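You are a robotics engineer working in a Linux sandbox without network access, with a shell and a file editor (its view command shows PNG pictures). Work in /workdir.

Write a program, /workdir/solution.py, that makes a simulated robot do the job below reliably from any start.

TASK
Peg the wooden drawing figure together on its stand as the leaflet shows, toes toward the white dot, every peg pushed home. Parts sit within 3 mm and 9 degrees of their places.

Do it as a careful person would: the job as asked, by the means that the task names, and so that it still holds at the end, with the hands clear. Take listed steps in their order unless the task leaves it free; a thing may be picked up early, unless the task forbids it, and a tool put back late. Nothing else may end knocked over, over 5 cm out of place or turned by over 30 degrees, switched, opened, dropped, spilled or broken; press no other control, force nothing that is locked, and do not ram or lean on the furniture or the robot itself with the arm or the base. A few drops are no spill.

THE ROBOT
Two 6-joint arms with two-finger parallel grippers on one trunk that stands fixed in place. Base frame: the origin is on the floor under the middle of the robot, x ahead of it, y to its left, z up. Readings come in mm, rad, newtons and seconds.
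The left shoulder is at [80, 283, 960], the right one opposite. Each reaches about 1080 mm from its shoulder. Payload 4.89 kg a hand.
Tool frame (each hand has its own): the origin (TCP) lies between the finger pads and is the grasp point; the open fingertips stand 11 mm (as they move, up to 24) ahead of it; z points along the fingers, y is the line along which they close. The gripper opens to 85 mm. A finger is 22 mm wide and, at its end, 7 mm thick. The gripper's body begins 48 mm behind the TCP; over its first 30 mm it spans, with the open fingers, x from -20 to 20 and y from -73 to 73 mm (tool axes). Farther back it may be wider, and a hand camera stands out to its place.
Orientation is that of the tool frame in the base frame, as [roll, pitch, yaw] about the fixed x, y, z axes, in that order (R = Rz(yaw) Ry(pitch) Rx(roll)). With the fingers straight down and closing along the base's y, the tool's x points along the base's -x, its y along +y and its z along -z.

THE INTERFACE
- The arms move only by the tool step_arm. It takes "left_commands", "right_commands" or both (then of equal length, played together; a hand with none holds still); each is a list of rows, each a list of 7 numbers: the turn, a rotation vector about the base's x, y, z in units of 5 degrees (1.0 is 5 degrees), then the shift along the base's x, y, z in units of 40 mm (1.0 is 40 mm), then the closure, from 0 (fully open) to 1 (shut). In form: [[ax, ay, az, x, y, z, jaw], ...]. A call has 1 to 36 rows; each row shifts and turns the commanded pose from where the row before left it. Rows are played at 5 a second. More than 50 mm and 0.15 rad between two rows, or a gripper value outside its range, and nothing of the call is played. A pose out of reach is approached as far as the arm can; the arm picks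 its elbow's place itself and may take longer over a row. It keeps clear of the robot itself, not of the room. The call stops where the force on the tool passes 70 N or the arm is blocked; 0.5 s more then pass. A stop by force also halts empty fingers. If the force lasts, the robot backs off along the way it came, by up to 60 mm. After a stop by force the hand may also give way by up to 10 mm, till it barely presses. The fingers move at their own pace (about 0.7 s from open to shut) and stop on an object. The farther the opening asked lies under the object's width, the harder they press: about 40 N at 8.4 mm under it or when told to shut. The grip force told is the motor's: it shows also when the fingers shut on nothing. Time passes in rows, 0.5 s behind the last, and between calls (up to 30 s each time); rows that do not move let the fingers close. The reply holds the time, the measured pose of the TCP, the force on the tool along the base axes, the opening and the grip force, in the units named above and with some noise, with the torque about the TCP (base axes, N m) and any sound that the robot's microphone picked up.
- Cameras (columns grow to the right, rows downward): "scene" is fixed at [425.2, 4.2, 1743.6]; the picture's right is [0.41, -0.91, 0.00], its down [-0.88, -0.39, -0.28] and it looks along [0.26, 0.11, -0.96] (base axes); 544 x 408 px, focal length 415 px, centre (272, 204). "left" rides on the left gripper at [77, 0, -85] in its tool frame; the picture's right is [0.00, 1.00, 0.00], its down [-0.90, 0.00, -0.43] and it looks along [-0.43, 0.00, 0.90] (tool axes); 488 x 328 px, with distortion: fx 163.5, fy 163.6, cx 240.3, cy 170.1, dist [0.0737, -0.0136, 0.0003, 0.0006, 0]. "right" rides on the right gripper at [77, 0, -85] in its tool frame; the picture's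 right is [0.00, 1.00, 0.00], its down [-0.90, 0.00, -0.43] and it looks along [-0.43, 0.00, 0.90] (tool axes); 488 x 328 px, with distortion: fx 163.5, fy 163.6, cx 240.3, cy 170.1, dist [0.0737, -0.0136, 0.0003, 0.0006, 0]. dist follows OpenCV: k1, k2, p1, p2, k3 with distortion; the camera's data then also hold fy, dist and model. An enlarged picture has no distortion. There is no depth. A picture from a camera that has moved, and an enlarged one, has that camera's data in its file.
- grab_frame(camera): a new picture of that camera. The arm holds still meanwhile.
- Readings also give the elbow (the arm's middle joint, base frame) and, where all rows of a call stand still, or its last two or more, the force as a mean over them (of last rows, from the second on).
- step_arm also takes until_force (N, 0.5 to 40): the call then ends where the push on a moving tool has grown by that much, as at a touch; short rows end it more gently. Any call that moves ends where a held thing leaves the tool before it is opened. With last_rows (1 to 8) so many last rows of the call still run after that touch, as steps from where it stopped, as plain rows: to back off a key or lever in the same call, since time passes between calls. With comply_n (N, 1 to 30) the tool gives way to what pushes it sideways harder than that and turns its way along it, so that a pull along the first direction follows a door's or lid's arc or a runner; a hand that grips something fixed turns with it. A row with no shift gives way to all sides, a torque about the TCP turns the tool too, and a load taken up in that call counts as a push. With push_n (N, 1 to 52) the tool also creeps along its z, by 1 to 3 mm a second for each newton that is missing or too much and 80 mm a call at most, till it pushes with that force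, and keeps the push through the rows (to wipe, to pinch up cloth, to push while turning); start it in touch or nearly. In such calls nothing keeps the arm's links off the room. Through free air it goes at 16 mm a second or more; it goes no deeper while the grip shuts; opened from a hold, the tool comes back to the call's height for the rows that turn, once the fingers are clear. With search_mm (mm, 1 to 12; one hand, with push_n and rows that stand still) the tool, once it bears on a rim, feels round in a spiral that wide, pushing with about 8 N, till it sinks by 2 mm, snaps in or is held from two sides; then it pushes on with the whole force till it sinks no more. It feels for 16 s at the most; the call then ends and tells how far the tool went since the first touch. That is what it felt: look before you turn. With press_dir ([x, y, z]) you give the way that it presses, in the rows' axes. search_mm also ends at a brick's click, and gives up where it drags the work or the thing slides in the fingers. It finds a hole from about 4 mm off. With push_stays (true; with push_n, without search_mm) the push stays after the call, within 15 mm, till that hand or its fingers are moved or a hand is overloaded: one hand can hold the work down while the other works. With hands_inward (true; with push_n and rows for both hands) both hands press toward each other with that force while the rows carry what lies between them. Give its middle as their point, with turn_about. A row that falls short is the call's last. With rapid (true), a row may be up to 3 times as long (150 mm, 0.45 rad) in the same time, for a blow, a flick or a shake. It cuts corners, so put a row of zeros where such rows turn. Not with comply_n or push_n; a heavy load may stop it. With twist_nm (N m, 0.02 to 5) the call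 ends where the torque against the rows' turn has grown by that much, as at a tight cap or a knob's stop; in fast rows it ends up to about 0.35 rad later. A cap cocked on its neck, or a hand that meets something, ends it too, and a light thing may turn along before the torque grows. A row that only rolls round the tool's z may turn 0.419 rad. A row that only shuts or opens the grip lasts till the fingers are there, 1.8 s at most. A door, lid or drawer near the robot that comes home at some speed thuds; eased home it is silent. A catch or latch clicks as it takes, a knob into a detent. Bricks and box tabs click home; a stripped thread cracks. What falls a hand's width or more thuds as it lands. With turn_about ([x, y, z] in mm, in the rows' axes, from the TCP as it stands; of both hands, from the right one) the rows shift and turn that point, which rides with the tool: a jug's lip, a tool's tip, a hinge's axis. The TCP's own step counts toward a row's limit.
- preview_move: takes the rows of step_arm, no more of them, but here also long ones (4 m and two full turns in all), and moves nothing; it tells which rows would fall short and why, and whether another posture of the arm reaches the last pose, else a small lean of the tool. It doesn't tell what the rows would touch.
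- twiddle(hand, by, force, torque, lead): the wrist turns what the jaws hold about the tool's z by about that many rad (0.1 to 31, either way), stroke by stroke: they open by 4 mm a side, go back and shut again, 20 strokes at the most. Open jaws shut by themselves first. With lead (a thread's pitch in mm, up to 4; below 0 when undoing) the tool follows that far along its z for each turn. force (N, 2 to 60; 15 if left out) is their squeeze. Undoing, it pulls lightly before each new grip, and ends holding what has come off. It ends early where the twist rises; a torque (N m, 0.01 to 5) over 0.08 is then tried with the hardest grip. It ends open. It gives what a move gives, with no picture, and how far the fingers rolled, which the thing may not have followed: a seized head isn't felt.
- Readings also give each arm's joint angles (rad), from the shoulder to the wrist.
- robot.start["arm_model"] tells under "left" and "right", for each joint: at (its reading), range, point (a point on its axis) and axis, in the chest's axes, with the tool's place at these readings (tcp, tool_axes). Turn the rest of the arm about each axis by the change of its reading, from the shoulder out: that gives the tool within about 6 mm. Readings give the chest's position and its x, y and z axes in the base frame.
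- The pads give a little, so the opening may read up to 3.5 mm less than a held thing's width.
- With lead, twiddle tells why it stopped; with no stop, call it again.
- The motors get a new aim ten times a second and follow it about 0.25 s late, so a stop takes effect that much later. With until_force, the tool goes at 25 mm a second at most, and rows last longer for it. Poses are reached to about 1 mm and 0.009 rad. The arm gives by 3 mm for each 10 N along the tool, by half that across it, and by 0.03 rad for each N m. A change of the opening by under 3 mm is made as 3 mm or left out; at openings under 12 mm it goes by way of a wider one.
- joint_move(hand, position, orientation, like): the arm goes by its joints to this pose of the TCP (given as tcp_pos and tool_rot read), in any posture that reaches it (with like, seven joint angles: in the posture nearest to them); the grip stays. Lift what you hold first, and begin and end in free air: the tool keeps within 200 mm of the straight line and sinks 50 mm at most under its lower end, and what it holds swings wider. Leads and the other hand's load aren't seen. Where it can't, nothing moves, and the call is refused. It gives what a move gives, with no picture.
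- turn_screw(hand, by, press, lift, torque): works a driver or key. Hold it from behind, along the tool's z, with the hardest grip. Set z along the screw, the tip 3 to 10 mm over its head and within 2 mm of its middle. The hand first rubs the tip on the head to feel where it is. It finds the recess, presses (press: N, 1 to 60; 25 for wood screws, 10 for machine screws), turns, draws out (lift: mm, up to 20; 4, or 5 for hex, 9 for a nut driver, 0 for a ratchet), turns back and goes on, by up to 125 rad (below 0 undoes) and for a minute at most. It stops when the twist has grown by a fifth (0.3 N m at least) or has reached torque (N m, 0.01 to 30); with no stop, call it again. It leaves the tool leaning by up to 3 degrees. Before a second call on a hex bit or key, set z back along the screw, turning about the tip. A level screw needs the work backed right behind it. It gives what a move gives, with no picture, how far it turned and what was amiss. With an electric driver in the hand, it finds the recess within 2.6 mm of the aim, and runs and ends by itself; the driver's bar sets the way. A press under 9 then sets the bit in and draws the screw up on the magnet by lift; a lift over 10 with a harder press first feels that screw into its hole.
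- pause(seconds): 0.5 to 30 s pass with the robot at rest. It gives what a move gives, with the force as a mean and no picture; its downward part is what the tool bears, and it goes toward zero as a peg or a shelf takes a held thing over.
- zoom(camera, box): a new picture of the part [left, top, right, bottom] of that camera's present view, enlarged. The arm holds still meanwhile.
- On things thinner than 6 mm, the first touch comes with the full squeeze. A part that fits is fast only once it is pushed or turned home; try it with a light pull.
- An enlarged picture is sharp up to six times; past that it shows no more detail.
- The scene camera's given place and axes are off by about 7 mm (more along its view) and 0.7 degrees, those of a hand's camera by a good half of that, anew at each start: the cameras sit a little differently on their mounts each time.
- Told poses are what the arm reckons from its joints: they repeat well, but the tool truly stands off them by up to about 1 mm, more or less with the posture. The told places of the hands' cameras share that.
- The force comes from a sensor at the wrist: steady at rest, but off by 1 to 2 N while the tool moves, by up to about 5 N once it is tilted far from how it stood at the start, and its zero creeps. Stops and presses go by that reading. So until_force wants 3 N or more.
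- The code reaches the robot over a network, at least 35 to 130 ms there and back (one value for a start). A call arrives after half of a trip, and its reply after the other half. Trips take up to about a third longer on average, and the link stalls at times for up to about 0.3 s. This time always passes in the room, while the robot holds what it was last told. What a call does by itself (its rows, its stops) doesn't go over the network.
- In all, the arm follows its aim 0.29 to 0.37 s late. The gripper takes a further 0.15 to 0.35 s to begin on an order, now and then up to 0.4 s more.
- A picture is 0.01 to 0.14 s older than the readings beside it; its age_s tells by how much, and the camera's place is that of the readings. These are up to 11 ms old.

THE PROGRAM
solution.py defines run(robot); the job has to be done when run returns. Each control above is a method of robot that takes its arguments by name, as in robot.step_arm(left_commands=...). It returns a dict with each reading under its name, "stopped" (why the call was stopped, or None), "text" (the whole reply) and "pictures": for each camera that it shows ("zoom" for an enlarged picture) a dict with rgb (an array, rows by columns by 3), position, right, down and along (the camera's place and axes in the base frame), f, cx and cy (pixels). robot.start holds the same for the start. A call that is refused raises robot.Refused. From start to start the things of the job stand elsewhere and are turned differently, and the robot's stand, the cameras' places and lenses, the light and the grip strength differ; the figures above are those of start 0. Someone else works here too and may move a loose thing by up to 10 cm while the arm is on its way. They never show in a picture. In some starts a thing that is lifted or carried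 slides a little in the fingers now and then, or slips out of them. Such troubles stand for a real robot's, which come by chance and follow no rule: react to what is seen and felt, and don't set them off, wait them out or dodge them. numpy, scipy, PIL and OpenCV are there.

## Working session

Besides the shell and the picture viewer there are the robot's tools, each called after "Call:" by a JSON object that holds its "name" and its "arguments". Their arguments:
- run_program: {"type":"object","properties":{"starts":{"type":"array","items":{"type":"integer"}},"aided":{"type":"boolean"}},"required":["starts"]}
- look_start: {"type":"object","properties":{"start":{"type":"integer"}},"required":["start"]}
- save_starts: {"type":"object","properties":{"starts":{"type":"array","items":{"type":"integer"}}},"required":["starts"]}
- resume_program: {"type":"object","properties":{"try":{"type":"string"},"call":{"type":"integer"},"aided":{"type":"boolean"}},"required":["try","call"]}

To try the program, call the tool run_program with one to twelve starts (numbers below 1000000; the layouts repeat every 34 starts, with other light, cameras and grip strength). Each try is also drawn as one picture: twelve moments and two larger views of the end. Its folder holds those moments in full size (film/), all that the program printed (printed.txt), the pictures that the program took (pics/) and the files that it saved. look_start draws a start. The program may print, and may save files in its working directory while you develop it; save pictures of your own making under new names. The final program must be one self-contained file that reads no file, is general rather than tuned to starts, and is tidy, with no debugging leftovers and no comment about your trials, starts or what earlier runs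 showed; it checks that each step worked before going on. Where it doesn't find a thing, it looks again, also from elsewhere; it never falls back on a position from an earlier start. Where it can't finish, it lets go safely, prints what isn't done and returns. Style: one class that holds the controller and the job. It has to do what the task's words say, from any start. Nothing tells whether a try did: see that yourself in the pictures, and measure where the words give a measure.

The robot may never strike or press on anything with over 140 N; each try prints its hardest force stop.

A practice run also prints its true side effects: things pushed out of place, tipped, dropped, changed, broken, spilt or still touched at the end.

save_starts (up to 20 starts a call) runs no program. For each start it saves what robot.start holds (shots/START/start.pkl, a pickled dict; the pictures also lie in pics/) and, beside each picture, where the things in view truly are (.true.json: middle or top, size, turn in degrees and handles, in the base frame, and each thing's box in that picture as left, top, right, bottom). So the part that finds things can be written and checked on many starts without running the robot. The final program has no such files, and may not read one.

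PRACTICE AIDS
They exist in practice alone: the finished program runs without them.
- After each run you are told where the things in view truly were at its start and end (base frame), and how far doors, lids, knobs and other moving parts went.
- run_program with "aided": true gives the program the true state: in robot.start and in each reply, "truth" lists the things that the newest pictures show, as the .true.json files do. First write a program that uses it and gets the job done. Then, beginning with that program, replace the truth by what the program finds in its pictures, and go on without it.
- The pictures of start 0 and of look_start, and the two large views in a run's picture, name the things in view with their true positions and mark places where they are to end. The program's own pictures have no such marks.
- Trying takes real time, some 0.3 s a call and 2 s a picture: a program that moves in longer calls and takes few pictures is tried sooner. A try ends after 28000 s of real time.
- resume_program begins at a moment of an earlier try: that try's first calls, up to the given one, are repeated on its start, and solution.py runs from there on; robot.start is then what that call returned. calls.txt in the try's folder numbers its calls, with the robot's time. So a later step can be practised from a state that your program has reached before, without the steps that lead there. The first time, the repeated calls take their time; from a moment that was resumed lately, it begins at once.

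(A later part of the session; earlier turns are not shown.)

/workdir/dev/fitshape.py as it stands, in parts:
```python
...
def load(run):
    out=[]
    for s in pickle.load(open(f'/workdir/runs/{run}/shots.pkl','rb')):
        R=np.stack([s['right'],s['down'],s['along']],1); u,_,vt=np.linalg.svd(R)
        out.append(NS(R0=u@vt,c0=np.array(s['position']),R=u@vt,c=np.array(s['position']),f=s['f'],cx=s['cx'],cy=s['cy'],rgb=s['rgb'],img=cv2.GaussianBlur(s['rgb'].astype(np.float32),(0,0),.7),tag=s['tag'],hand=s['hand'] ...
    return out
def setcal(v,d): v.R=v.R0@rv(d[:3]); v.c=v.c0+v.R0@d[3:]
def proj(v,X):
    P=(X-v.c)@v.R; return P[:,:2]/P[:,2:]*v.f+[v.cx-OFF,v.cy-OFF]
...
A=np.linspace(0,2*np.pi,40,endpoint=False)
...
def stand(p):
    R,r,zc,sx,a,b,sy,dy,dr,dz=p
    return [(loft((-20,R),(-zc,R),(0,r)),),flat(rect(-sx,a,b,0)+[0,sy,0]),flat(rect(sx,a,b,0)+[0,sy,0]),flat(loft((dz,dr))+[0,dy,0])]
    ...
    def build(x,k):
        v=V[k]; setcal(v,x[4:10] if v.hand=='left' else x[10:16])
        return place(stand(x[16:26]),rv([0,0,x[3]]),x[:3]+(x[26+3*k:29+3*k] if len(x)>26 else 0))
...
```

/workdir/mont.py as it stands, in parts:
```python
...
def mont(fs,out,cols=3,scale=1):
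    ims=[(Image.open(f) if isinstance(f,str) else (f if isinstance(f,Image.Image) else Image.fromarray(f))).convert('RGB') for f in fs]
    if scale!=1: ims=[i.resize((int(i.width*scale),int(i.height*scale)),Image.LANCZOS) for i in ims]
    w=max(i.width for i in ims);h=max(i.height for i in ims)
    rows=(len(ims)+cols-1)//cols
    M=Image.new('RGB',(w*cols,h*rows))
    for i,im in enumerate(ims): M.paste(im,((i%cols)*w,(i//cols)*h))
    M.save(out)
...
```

View /workdir/pics/m1.png

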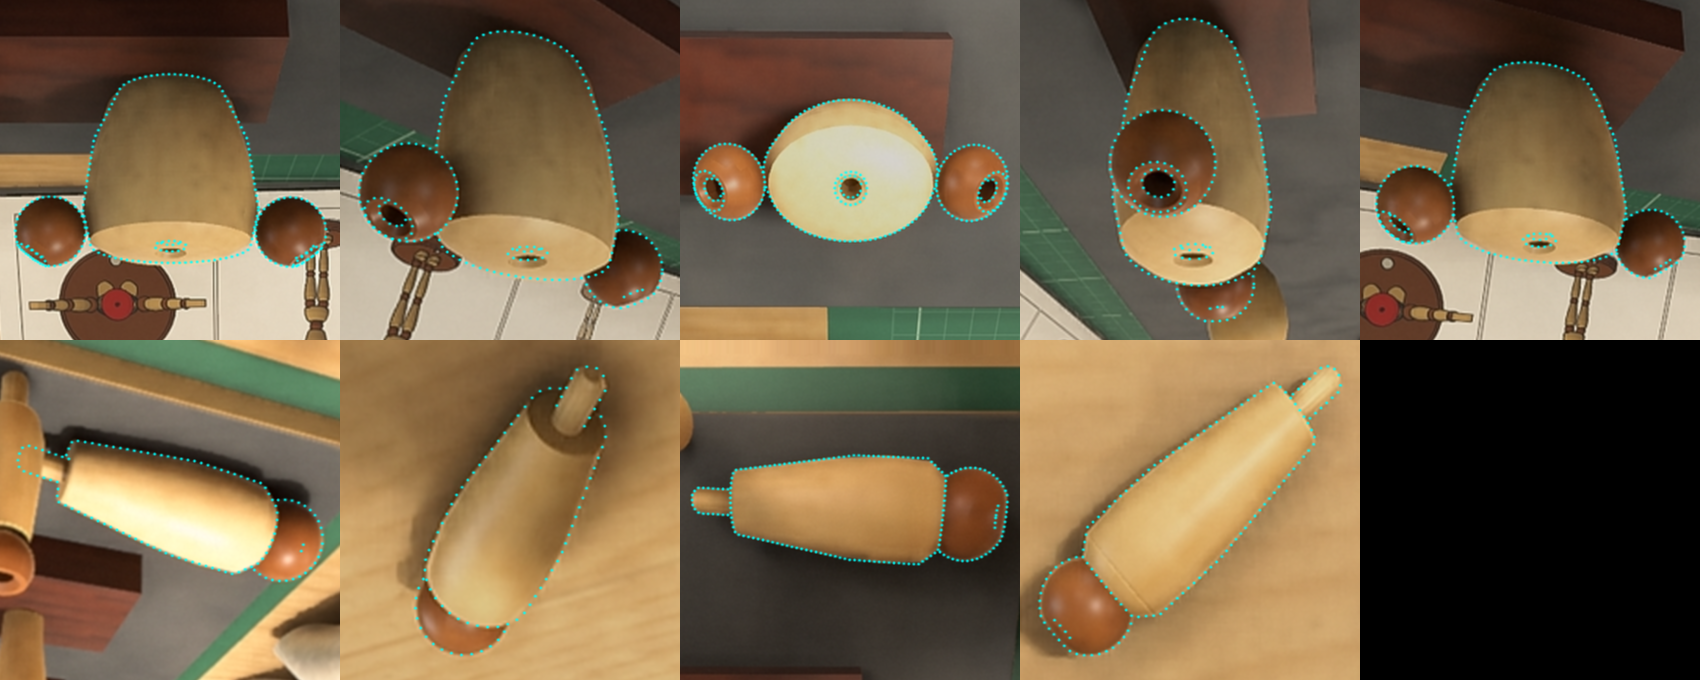

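```bash
cd /workdir; df -h . | tail -1; free -g | head -2
cat > dev/p1_geometry.py <<'EOF'
"""Pegs the wooden drawing figure together on its stand. Lengths are in mm, angles in rad."""
import itertools
from types import SimpleNamespace

import cv2
import numpy as np
from scipy import ndimage
from scipy.spatial import ConvexHull, cKDTree
from scipy.spatial.transform import Rotation

X, Y, Z = np.eye(3)
rad = np.radians


# ---------------------------------------------------------------- poses (4 x 4 matrices)

def norm(v):
    return np.linalg.norm(v, axis=-1)


def unit(v):
    v = np.asarray(v, float)
    return v / np.maximum(norm(v), 1e-12)[..., None]


def frame(axes=np.eye(3), origin=(0, 0, 0)):
    axes, origin = np.asarray(axes, float), np.asarray(origin, float)
    T = np.zeros(np.broadcast_shapes(axes.shape[:-2], origin.shape[:-1]) + (4, 4))
    T[..., :3, :3], T[..., :3, 3], T[..., 3, 3] = axes, origin, 1
    return T


def shift(v):
    return frame(origin=v)


def spin(rotvec):
    rotvec = np.array(rotvec, float)
    return frame(Rotation.from_rotvec(rotvec.reshape(-1, 3)).as_matrix().reshape(rotvec.shape + (3,)))


def inv(T):
    return np.linalg.inv(T)


def apply(T, points):
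    """Points (m, 3) under one pose or many: (..., m, 3)."""
    return points @ np.swapaxes(T[..., :3, :3], -1, -2) + T[..., None, :3, 3]


def point(T, p):
    return T[..., :3, :3] @ np.asarray(p, float) + T[..., :3, 3]


def turn_between(A, B):
    """The rotation vector, in base axes, that turns pose A into pose B."""
    return Rotation.from_matrix(B[..., :3, :3] @ np.swapaxes(A[..., :3, :3], -1, -2)).as_rotvec()


def nudged(T, twist, centre):
    """Pose T turned by twist[:3] about the point centre and shifted by twist[3:]."""
    return shift(centre + twist[..., 3:]) @ spin(twist[..., :3]) @ shift(-centre) @ T


def swing(a, b):
    """The least turn that takes direction a to direction b."""
    axis = np.cross(a, b)
    angle = np.arctan2(norm(axis), a @ b)
    return spin(angle * unit(axis if norm(axis) > 1e-9 else np.cross(a, [0.6, 0.8, 0.1])))


def angle_between(a, b):
    return np.arccos(np.clip((unit(a) * unit(b)).sum(-1), -1, 1))


def bearing(azimuth, elevation=0.0):
    azimuth, elevation = np.broadcast_arrays(azimuth, elevation)
    return np.stack([np.cos(azimuth) * np.cos(elevation), np.sin(azimuth) * np.cos(elevation),
                     np.sin(elevation)], -1)


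def grid(*axes):
    return np.stack(np.meshgrid(*axes, indexing="ij"), -1).reshape(-1, len(axes)).astype(float)


def thinned(points, cell):
    return points[np.unique(np.floor(points / cell).astype(int), axis=0, return_index=True)[1]]


# ---------------------------------------------------------------- the kit

LIGHT, BROWN, RED, WHITE, DARK = range(5)
PEG = 10.0                      # length of every peg
HIP = 12.5                      # half the distance between the legs
STAND_HEIGHT, BOARD_HEIGHT, RACK_HEIGHT = 20.0, 8.0, 12.0
SHOULDERS = [shift([29.1 * s, 0, 38.4]) @ spin(rad(34) * s * Y) @ shift(7.2 * Z) for s in (-1, 1)]
CIRCLE = bearing(np.arange(32) * np.pi / 16)


def loft(*rings):
    """Points on level ellipses, each given as (height, radius) or (height, half x, half y)."""
    return np.concatenate([CIRCLE * [ring[1], ring[-1], 0] + ring[0] * Z for ring in rings])


def ball(height, radius, low, high):
    """A ball on the z axis, cut off flat at the heights low and high."""
    ends = np.arcsin(np.clip((np.array([low, high]) - height) / radius, -0.999, 0.999))
    return loft(*[(height + radius * np.sin(a), radius * np.cos(a)) for a in np.linspace(*ends, 11)])


def rounded(corners, radius):
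    return (corners[:, None] + radius * unit(grid(*[(-1, -0.4, 0.4, 1)] * 3))).reshape(-1, 3)


def solid(points, paint=LIGHT):
    """A convex piece of a thing."""
    hull = ConvexHull(points)
    points = points[hull.vertices]
    centre = (points.min(0) + points.max(0)) / 2
    return SimpleNamespace(points=points, paint=paint, facing=None, centre=centre,
                           radius=norm(points - centre).max(),
                           planes=np.unique(hull.equations.round(4), axis=0))


def mark(points, facing, paint, owner=0):
    """A flat convex patch on piece number owner; its rim shows from the side it is facing."""
    return SimpleNamespace(points=points, paint=paint, owner=owner,
                           facing=np.broadcast_to(facing, points.shape))


def hole(mouth, owner):
    """The bore of a peg hole, where it begins under the countersink."""
    return mark(apply(mouth, loft((-1.3, 2.52))), unit(Z - CIRCLE) @ mouth[:3, :3].T, DARK, owner)


def peg(x=0.0):
    return solid(loft((-PEG, 1.65), (1.2 - PEG, 2.55), (0, 2.55)) + x * X)


def depth_in(piece, points):
    return -(points @ piece.planes[:, :3].T + piece.planes[:, 3]).max(-1)


def make_shape(pieces, fold=0, sockets=(), grips=(), cell=2.0):
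    """fold: in how many turns about z the thing looks the same (0: round).

    grips: (middle of the grip, closing direction, width), in the thing's own axes.
    """
    solids = [piece for piece in pieces if piece.facing is None]
    corners = np.concatenate([piece.points for piece in solids])
    low, high = corners.min(0), corners.max(0)
    cells = grid(*[np.arange(-n, n + 1) * cell for n in np.ceil((high - low) / 2 / cell)]) + (low + high) / 2
    depths = np.stack([depth_in(piece, cells) for piece in solids])
    inside, nearest = depths.max(0) > 0, depths.argmax(0)
    skin = [thinned(corners, cell)]
    for k, piece in enumerate(solids):
        near = cells[(nearest == k) & (np.abs(depths[k]) < cell / 2)]
        plane = piece.planes[(near @ piece.planes[:, :3].T + piece.planes[:, 3]).argmax(1)]
        skin.append(near - plane[:, :3] * ((near * plane[:, :3]).sum(1) + plane[:, 3])[:, None])
    paints = np.array([piece.paint for piece in solids])[nearest[inside]]
    centre = cells[inside].mean(0)
    hull = ConvexHull(corners)
    return SimpleNamespace(
        pieces=pieces, fold=fold, sockets=list(sockets), grips=list(grips), centre=centre,
        corners=corners[hull.vertices], skin=np.concatenate(skin), core=cells[inside], paints=paints,
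        radius=norm(corners - centre).max(), volume=inside.sum() * cell ** 3,
        turns=spin(np.arange(fold or 24)[:, None] * Z * 2 * np.pi / (fold or 24)),
        rests=resting_ways(hull, centre, fold))


def resting_ways(hull, centre, fold):
    """The directions, in a thing's own axes, that can point up when it lies at rest; lowest first."""
    planes = hull.equations
    heights = -(planes[:, :3] @ centre + planes[:, 3])
    feet = centre + heights[:, None] * planes[:, :3]
    stable = (feet @ planes[:, :3].T + planes[:, 3]).max(1) < 0.005
    ways = []
    for up in -planes[stable, :3][np.argsort(heights[stable])]:
        if fold == 0:
            up = np.array([0, np.hypot(up[0], up[1]), up[2]])
        elif fold == 2 and up @ [0.3, 1, 0] < 0:
            up = up * [-1, -1, 1]
        if all(angle_between(up, known) > rad(17) for known in ways):
            ways.append(up)
    return ways


def limb(rings, joint, length, grips):
    """A turned limb with a peg below and a ball, given as (height, radius), on top."""
    mouth = shift(length * Z)
    pieces = [solid(loft(*rings)), solid(ball(*joint, rings[-1][0] - 1, length), BROWN), peg(), hole(mouth, 1)]
    return make_shape(pieces, 0, [mouth], [(z * Z, Y, width) for z, width in grips])


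def make_kit():
    def top(height):
        return shift(height * Z)

    def mirrored(rows):
        return np.array([(s * x, y, z) for x, y, z in rows for s in (-1, 1)], float)

    slots = [shift(s * HIP * X) for s in (-1, 1)]
    sole = rounded(mirrored([(x, y, z) for x, y in ((4.3, -5.5), (6.6, 19.2), (1.7, 23.6)) for z in (0, 6.7)]), 2.3)
    sole[:, 2] = np.maximum(sole[:, 2], 0)
    palm = mirrored([(x, y, z) for x, z in ((3.1, 2.1), (5.45, 10.1), (4.6, 18.1), (3.1, 23.9)) for y in (-1.95, 1.95)])
    return {
        "stand": make_shape(
            [solid(loft((-STAND_HEIGHT, 62), (-3.2, 62), (0, 57.9)), BROWN),
             mark(loft((0.2, 6.05)) + 48 * Y, Z, WHITE),
             *[mark(apply(slot, grid((-4.1, 4.1), (-5.1, 17.1), [0])), Z, DARK) for slot in slots]],
            1, slots, cell=4.0),
        "foot": make_shape(
            [solid(sole), solid(ball(14.45, 7.48, 8, 20), BROWN),
             solid(grid((-3.95, 3.95), (-4.8, 17), (-PEG, 0))), hole(top(20), 1)],
            1, [top(20)], [(9 * Y + 6 * Z, Y, 34), (9 * Y + 6 * Z, X, 18)]),
        "shin": limb([(0, 5.1), (20.3, 7.4), (32.7, 8.1), (43.3, 6.75)], (49.4, 7.4), 55, [(33, 16.2), (24, 16.2)]),
        "thigh": limb([(0, 6.35), (26.5, 10.15), (36, 10.4), (42.5, 10.1), (46.6, 7.5)], (52.4, 9.1), 60,
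                      [(36, 20.8), (28, 20.8)]),
        "pelvis": make_shape(
            [solid(loft((0, 19.3, 12.3), (3.8, 22.7, 14.55), (13.1, 22.2, 14.2), (24, 18.2, 11.65), (28, 14.25, 9.1))),
             peg(-HIP), peg(HIP), hole(top(28), 0)],
            2, [top(28)], [(10 * Z, Y, 29), (10 * Z, X, 45.4)]),
        "waist": make_shape(
            [solid(ball(8.8, 11.45, 0, 18), BROWN), peg(), hole(top(18), 0)],
            0, [top(18)], [(8.8 * Z, Y, 22.9)]),
        "chest": make_shape(
            [solid(loft((0, 13.45, 9), (15, 19.5, 13.1), (33, 21.6, 14.7), (41.7, 19.6, 13), (44, 7.5, 5.5))),
             *[solid(apply(mouth, ball(-7.2, 8.45, -16, 0)), BROWN) for mouth in SHOULDERS],
             peg(), hole(top(44), 0), hole(SHOULDERS[0], 1), hole(SHOULDERS[1], 2)],
            2, [top(44), *SHOULDERS], [(30 * Z, Y, 29.4), (16 * Z, X, 43), (38.4 * Z, X, 75)]),
        "neck": make_shape(
            [solid(loft((0, 7.55), (4.3, 5.9))), solid(loft((4.3, 5.9), (14, 6.65))), peg(), hole(top(14), 1)],
            0, [top(14)], [(11 * Z, Y, 13.3)]),
        "head": make_shape(
            [solid(loft((0, 5.6), (5, 9.6), (14.9, 12.6), (21.1, 13.1), (27.1, 11.9), (30, 9.1))),
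             peg(), hole(top(30), 0)],
            0, [top(30)], [(19 * Z, Y, 26.2)]),
        "beret": make_shape(
            [solid(loft((0, 14.8), (2.4, 17.6), (6.7, 17.6), (10.6, 12.3)), RED),
             solid(loft((10.6, 2.15), (13.1, 1.65)), RED), peg()],
            0, [], [(4.5 * Z, Y, 35.2)]),
        "upper arm": limb([(0, 5.8), (13.9, 7.65), (24.8, 7.05), (32.7, 5.7)], (38.7, 6.6), 43,
                          [(16, 15.3), (23, 15)]),
        "forearm": limb([(0, 5.3), (10.5, 6.2), (18, 5.6), (25.1, 4.95)], (30.55, 5.87), 34,
                        [(12, 12.4), (21, 12.4)]),
        "hand": make_shape([solid(rounded(palm, 2.15)), peg()], 2, [], [(14 * Z, Y, 8.2), (11 * Z, X, 15.2)]),
    }


KIT = make_kit()
# The leaflet's steps: the part, how many of it, and the part that it is pegged into.
STEPS = [("foot", 2, "stand"), ("shin", 2, "foot"), ("thigh", 2, "shin"), ("pelvis", 1, "thigh"),
         ("waist", 1, "pelvis"), ("chest", 1, "waist"), ("neck", 1, "chest"), ("head", 1, "neck"),
         ("beret", 1, "head"), ("upper arm", 2, "chest"), ("forearm", 2, "upper arm"), ("hand", 2, "forearm")]


def thing(kind, T, shape=None):
    return SimpleNamespace(kind=kind, shape=shape or KIT[kind], T=T)


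def middle(body):
    return point(body.T, body.shape.centre)


EOF
cat > dev/p2_arm.py <<'EOF'
# ---------------------------------------------------------------- the arms

SIDE = {"left": 1.0, "right": -1.0}
OTHER = {"left": "right", "right": "left"}
OPEN = 85.3                                     # the widest opening of the fingers
JOINT_LOW = np.array([-2.0, -1.2, 0.3, -1.05, 0.33, -2.97])
JOINT_HIGH = np.array([2.0, 1.8, 2.7, 4.66, 2.81, 2.97])
PARKED = np.array([-0.5, -0.15, 1.75, 1.6, np.pi / 2, -0.5])
CAMERA = frame(np.array([[0, 1, 0], [-0.902, 0, -0.4317], [-0.4317, 0, 0.902]]).T, [77, 0, -85])


def forward(hand, q):
    """The tool's pose, and the links as (from, to, radius), for joint angles (..., 6)."""
    s = SIDE[hand]
    out = bearing(-s * q[..., 0])
    across = s * np.cross(out, Z)
    lift, bend, pitch, wrist, roll = (a[..., None] for a in (
        q[..., 1], q[..., 1] + q[..., 2], q[..., 1] + q[..., 2] - q[..., 3], q[..., 4], s * q[..., 5]))
    shoulder = np.array([60, 420 * s, 960.0]) + 0 * out
    elbow = shoulder + 425 * (np.sin(lift) * out + np.cos(lift) * Z)
    cuff = elbow + 392 * (np.sin(bend) * out + np.cos(bend) * Z)
    link = np.cos(pitch) * out - np.sin(pitch) * Z
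    knuckle = cuff + 134 * across
    centre = knuckle + 100 * link
    z = np.cos(wrist) * across - s * np.sin(wrist) * np.cross(across, link)
    x = -np.cos(roll) * link + np.sin(roll) * np.cross(z, link)
    tool = frame(np.stack([x, np.cross(z, x), z], -1), centre + 242 * z)
    links = [(shoulder + 138 * across, elbow + 138 * across, 68, 6), (elbow, cuff, 52, 8),
             (cuff - 20 * across, knuckle, 48, 4), (knuckle - 25 * link, centre, 48, 4),
             (centre - 25 * z, centre + 95 * z, 47, 4)]
    return tool, links


def inverse(hand, tool):
    """Joint angles for tool poses (..., 4, 4), and how far they stay from their limits (< 0: no)."""
    s = SIDE[hand]
    x, z = tool[..., :3, 0], tool[..., :3, 2]
    centre = tool[..., :3, 3] - 242 * z - [60, 420 * s, 960]
    reach = np.sqrt(np.maximum(centre[..., 0] ** 2 + centre[..., 1] ** 2 - 134 ** 2, 1))
    azimuth = np.arctan2(centre[..., 1], centre[..., 0]) + s * np.arctan2(134, reach)
    out = bearing(azimuth)
    left = np.cross(Z, out)
    link = unit(np.cross(z, left))
    pitch = np.arctan2(-link[..., 2], (link * out).sum(-1))
    ahead, up = reach - 100 * np.cos(pitch), centre[..., 2] + 100 * np.sin(pitch)
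    bend = np.arccos(np.clip((ahead ** 2 + up ** 2 - 425 ** 2 - 392 ** 2) / (2 * 425 * 392), -1, 1))
    lift = np.arctan2(ahead, up) - np.arctan2(392 * np.sin(bend), 425 + 392 * np.cos(bend))
    q = np.stack([-s * azimuth, lift, bend, (lift + bend - pitch + 1.335) % (2 * np.pi) - 1.335,
                  np.arccos(np.clip(-s * (z * left).sum(-1), -1, 1)),
                  s * np.arctan2((np.cross(link, x) * z).sum(-1), -(link * x).sum(-1))], -1)
    return q, np.minimum(q - JOINT_LOW, JOINT_HIGH - q).min(-1)


def fingertip(gap):
    """How far the fingertips stand ahead of the TCP."""
    return np.sqrt(58.5 ** 2 - (gap / 2 - 5.5) ** 2) - 34.4


def gripper_balls(gap):
    """Balls (x, y, z, radius) that fill the gripper, in the tool's axes."""
    half, tip = gap / 2, fingertip(gap)
    elbow = np.array([half + 23, tip - 50])
    crank = np.array([64 - 4 * (1 - gap / OPEN), -86 + 23 * (1 - gap / OPEN)])
    side = [grid((-10.5, -5, 0, 5, 10.5), (half + 0.5, half + 6.5), [tip - 0.5], [0.5]),
            grid((-7.5, -2.5, 2.5, 7.5), [half + 3.6], tip - np.arange(3.6, 38, 5), [3.6]),
            grid((-4, 4), [half + 6.5], tip - np.array([20, 27, 34]), [5.5]),
            grid((-9, 0, 9), (half + 7, half + 19), [tip - 46], [9.5]),
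            *[grid((-7, 7), [y], [z], [11]) for y, z in np.linspace(elbow, crank, 4)[1:]],
            grid([0], (14, 38), (-68, -85), [22])]
    body = [[0, 0, -118, 45], [-42, 0, -112, 26], [50, 0, -108, 13], [83, 0, -97, 25]]
    return np.concatenate(side + [balls * [1, -1, 1, 1] for balls in side] + [body])


def arm_balls(hand, q, gap, load=None):
    """Centres (..., m, 3) and radii (m) of balls that fill the arm, its gripper and the points load."""
    tool, links = forward(hand, q)
    balls = gripper_balls(gap)
    if load is not None:
        balls = np.concatenate([balls, np.c_[load, np.ones(len(load))]])
    centres = [apply(tool, balls[:, :3])] + [np.moveaxis(np.linspace(a, b, n), 0, -2) for a, b, _, n in links]
    return np.concatenate(centres, -2), np.concatenate([balls[:, 3]] + [[r] * n for _, _, r, n in links])


def sight_clearance(eye, points, centres, radii):
    """By how much the lines from eye (..., 3) to points (n, 3) pass the balls: (..., n)."""
    rays, offsets = points - eye[..., None, :], centres - eye[..., None, :]
    lengths = (rays ** 2).sum(-1)[..., None]
    dots = rays @ np.swapaxes(offsets, -1, -2)
    along = np.clip(dots / lengths, 0, 1)
    squares = (offsets ** 2).sum(-1)[..., None, :] - 2 * along * dots + along ** 2 * lengths
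    return (np.sqrt(np.maximum(squares, 0)) - radii).min(-1, initial=1e3)


EOF
cat > dev/build.sh <<'EOF'
cd /workdir/dev; cat p[1-9]_*.py > core.py
EOF
sh dev/build.sh; cd dev; cat > t_grip.py <<'EOF'
import time; t=time.time()
from core import *
print(time.time()-t)
import fitshape as F, kin
for k,s in KIT.items(): print(k,len(s.skin),len(s.core),s.centre.round(1),[int(np.degrees(angle_between(u,Z))) for u in s.rests],[len(p.planes) for p in s.pieces if p.facing is None])
for h in SIDE:
    q=np.array([.2,.3,1.4,2,1.2,.7]); T,_=forward(h,q); print(inverse(h,T), kin.ik(h,T[:3,:3],T[:3,3])[0])
cal=np.load('cal1.npy'); V=F.load('006_start1'); ims=[]
for i in (44,47,49,52,53,56,45,54,59):
    v=V[i]
    if v.hand=='right': F.setcal(v,cal[6:])
    im=np.ascontiguousarray((255*(v.rgb/255.)**.6).astype(np.uint8))
    q=inverse('left',frame(Rotation.from_euler('xyz',v.st['left_tool_rot']).as_matrix(),v.st['left_tcp_pos']))[0]
    C,R=arm_balls('left',q,v.st['left_finger_gap']); m=np.zeros(im.shape[:2],np.uint8)
    for c,r in zip(C,R):
        P=c+r*unit(np.random.randn(300,3))
        if ((P-v.c)@v.R[:,2]).min()>10: cv2.fillConvexPoly(m,cv2.convexHull(F.proj(v,P).round().astype(np.int32)),1)
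    cv2.drawContours(im,cv2.findContours(m,cv2.RETR_LIST,cv2.CHAIN_APPROX_NONE)[0],-1,(255,0,255),1); ims.append(im[:340])
F.mont(ims,'../pics/m1.png',3)
EOF
python3 t_grip.py
```

```text
/dev/vda        252G  1.5G   80G   2% /
               total        used        free      shared  buff/cache   available
Mem:               3           0           3           0           0           3
1.4129090309143066
stand 648 3713 [  0.    0.  -10.1] [0, 180, 90, 90, 90, 90, 90, 90, 90, 90, 90, 90, 90, 90, 90] [66]
foot 781 833 [0.  6.2 4.9] [87, 87, 142, 142, 149, 90, 0, 49, 90] [58, 322, 6]
shin 1048 1053 [ 0.   0.  28.2] [86, 180, 0] [98, 322, 66]
thigh 1280 1911 [ 0.   0.  30.8] [88, 180, 0] [130, 322, 66]
pelvis 1082 3050 [ 0.   0.  12.3] [103, 180, 59, 0] [258, 66, 66]
waist 779 716 [0.  0.  8.5] [180, 65, 86, 107, 127, 0] [322, 66]
chest 2447 4835 [ 0.   0.  25.3] [84, 155, 0] [258, 322, 322, 66]
neck 384 210 [0.  0.  5.9] [93, 180, 0] [34, 34, 66]
head 899 1458 [ 0.   0.  16.4] [73, 180, 133, 0] [162, 66]
beret 860 1087 [0. 0. 5.] [180, 37, 0, 90] [98, 34, 66]
upper arm 824 791 [ 0.   0.  19.6] [92, 180, 0] [98, 322, 66]
forearm 595 384 [ 0.   0.  15.4] [90, 180, 0] [98, 322, 66]
hand 381 253 [ 0.   0.  11.2] [90, 96, 75, 180, 0] [108, 66]
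(array([0.2, 0.3, 1.4, 2. , 1.2, 0.7]), np.float64(0.8699999999999999)) [ 0.2  0.3 -0.   1.4  2.   1.2  0.7]
(array([0.2, 0.3, 1.4, 2. , 1.2, 0.7]), np.float64(0.8699999999999999)) [0.2 0.3 0.  1.4 2.  1.2 0.7]
```

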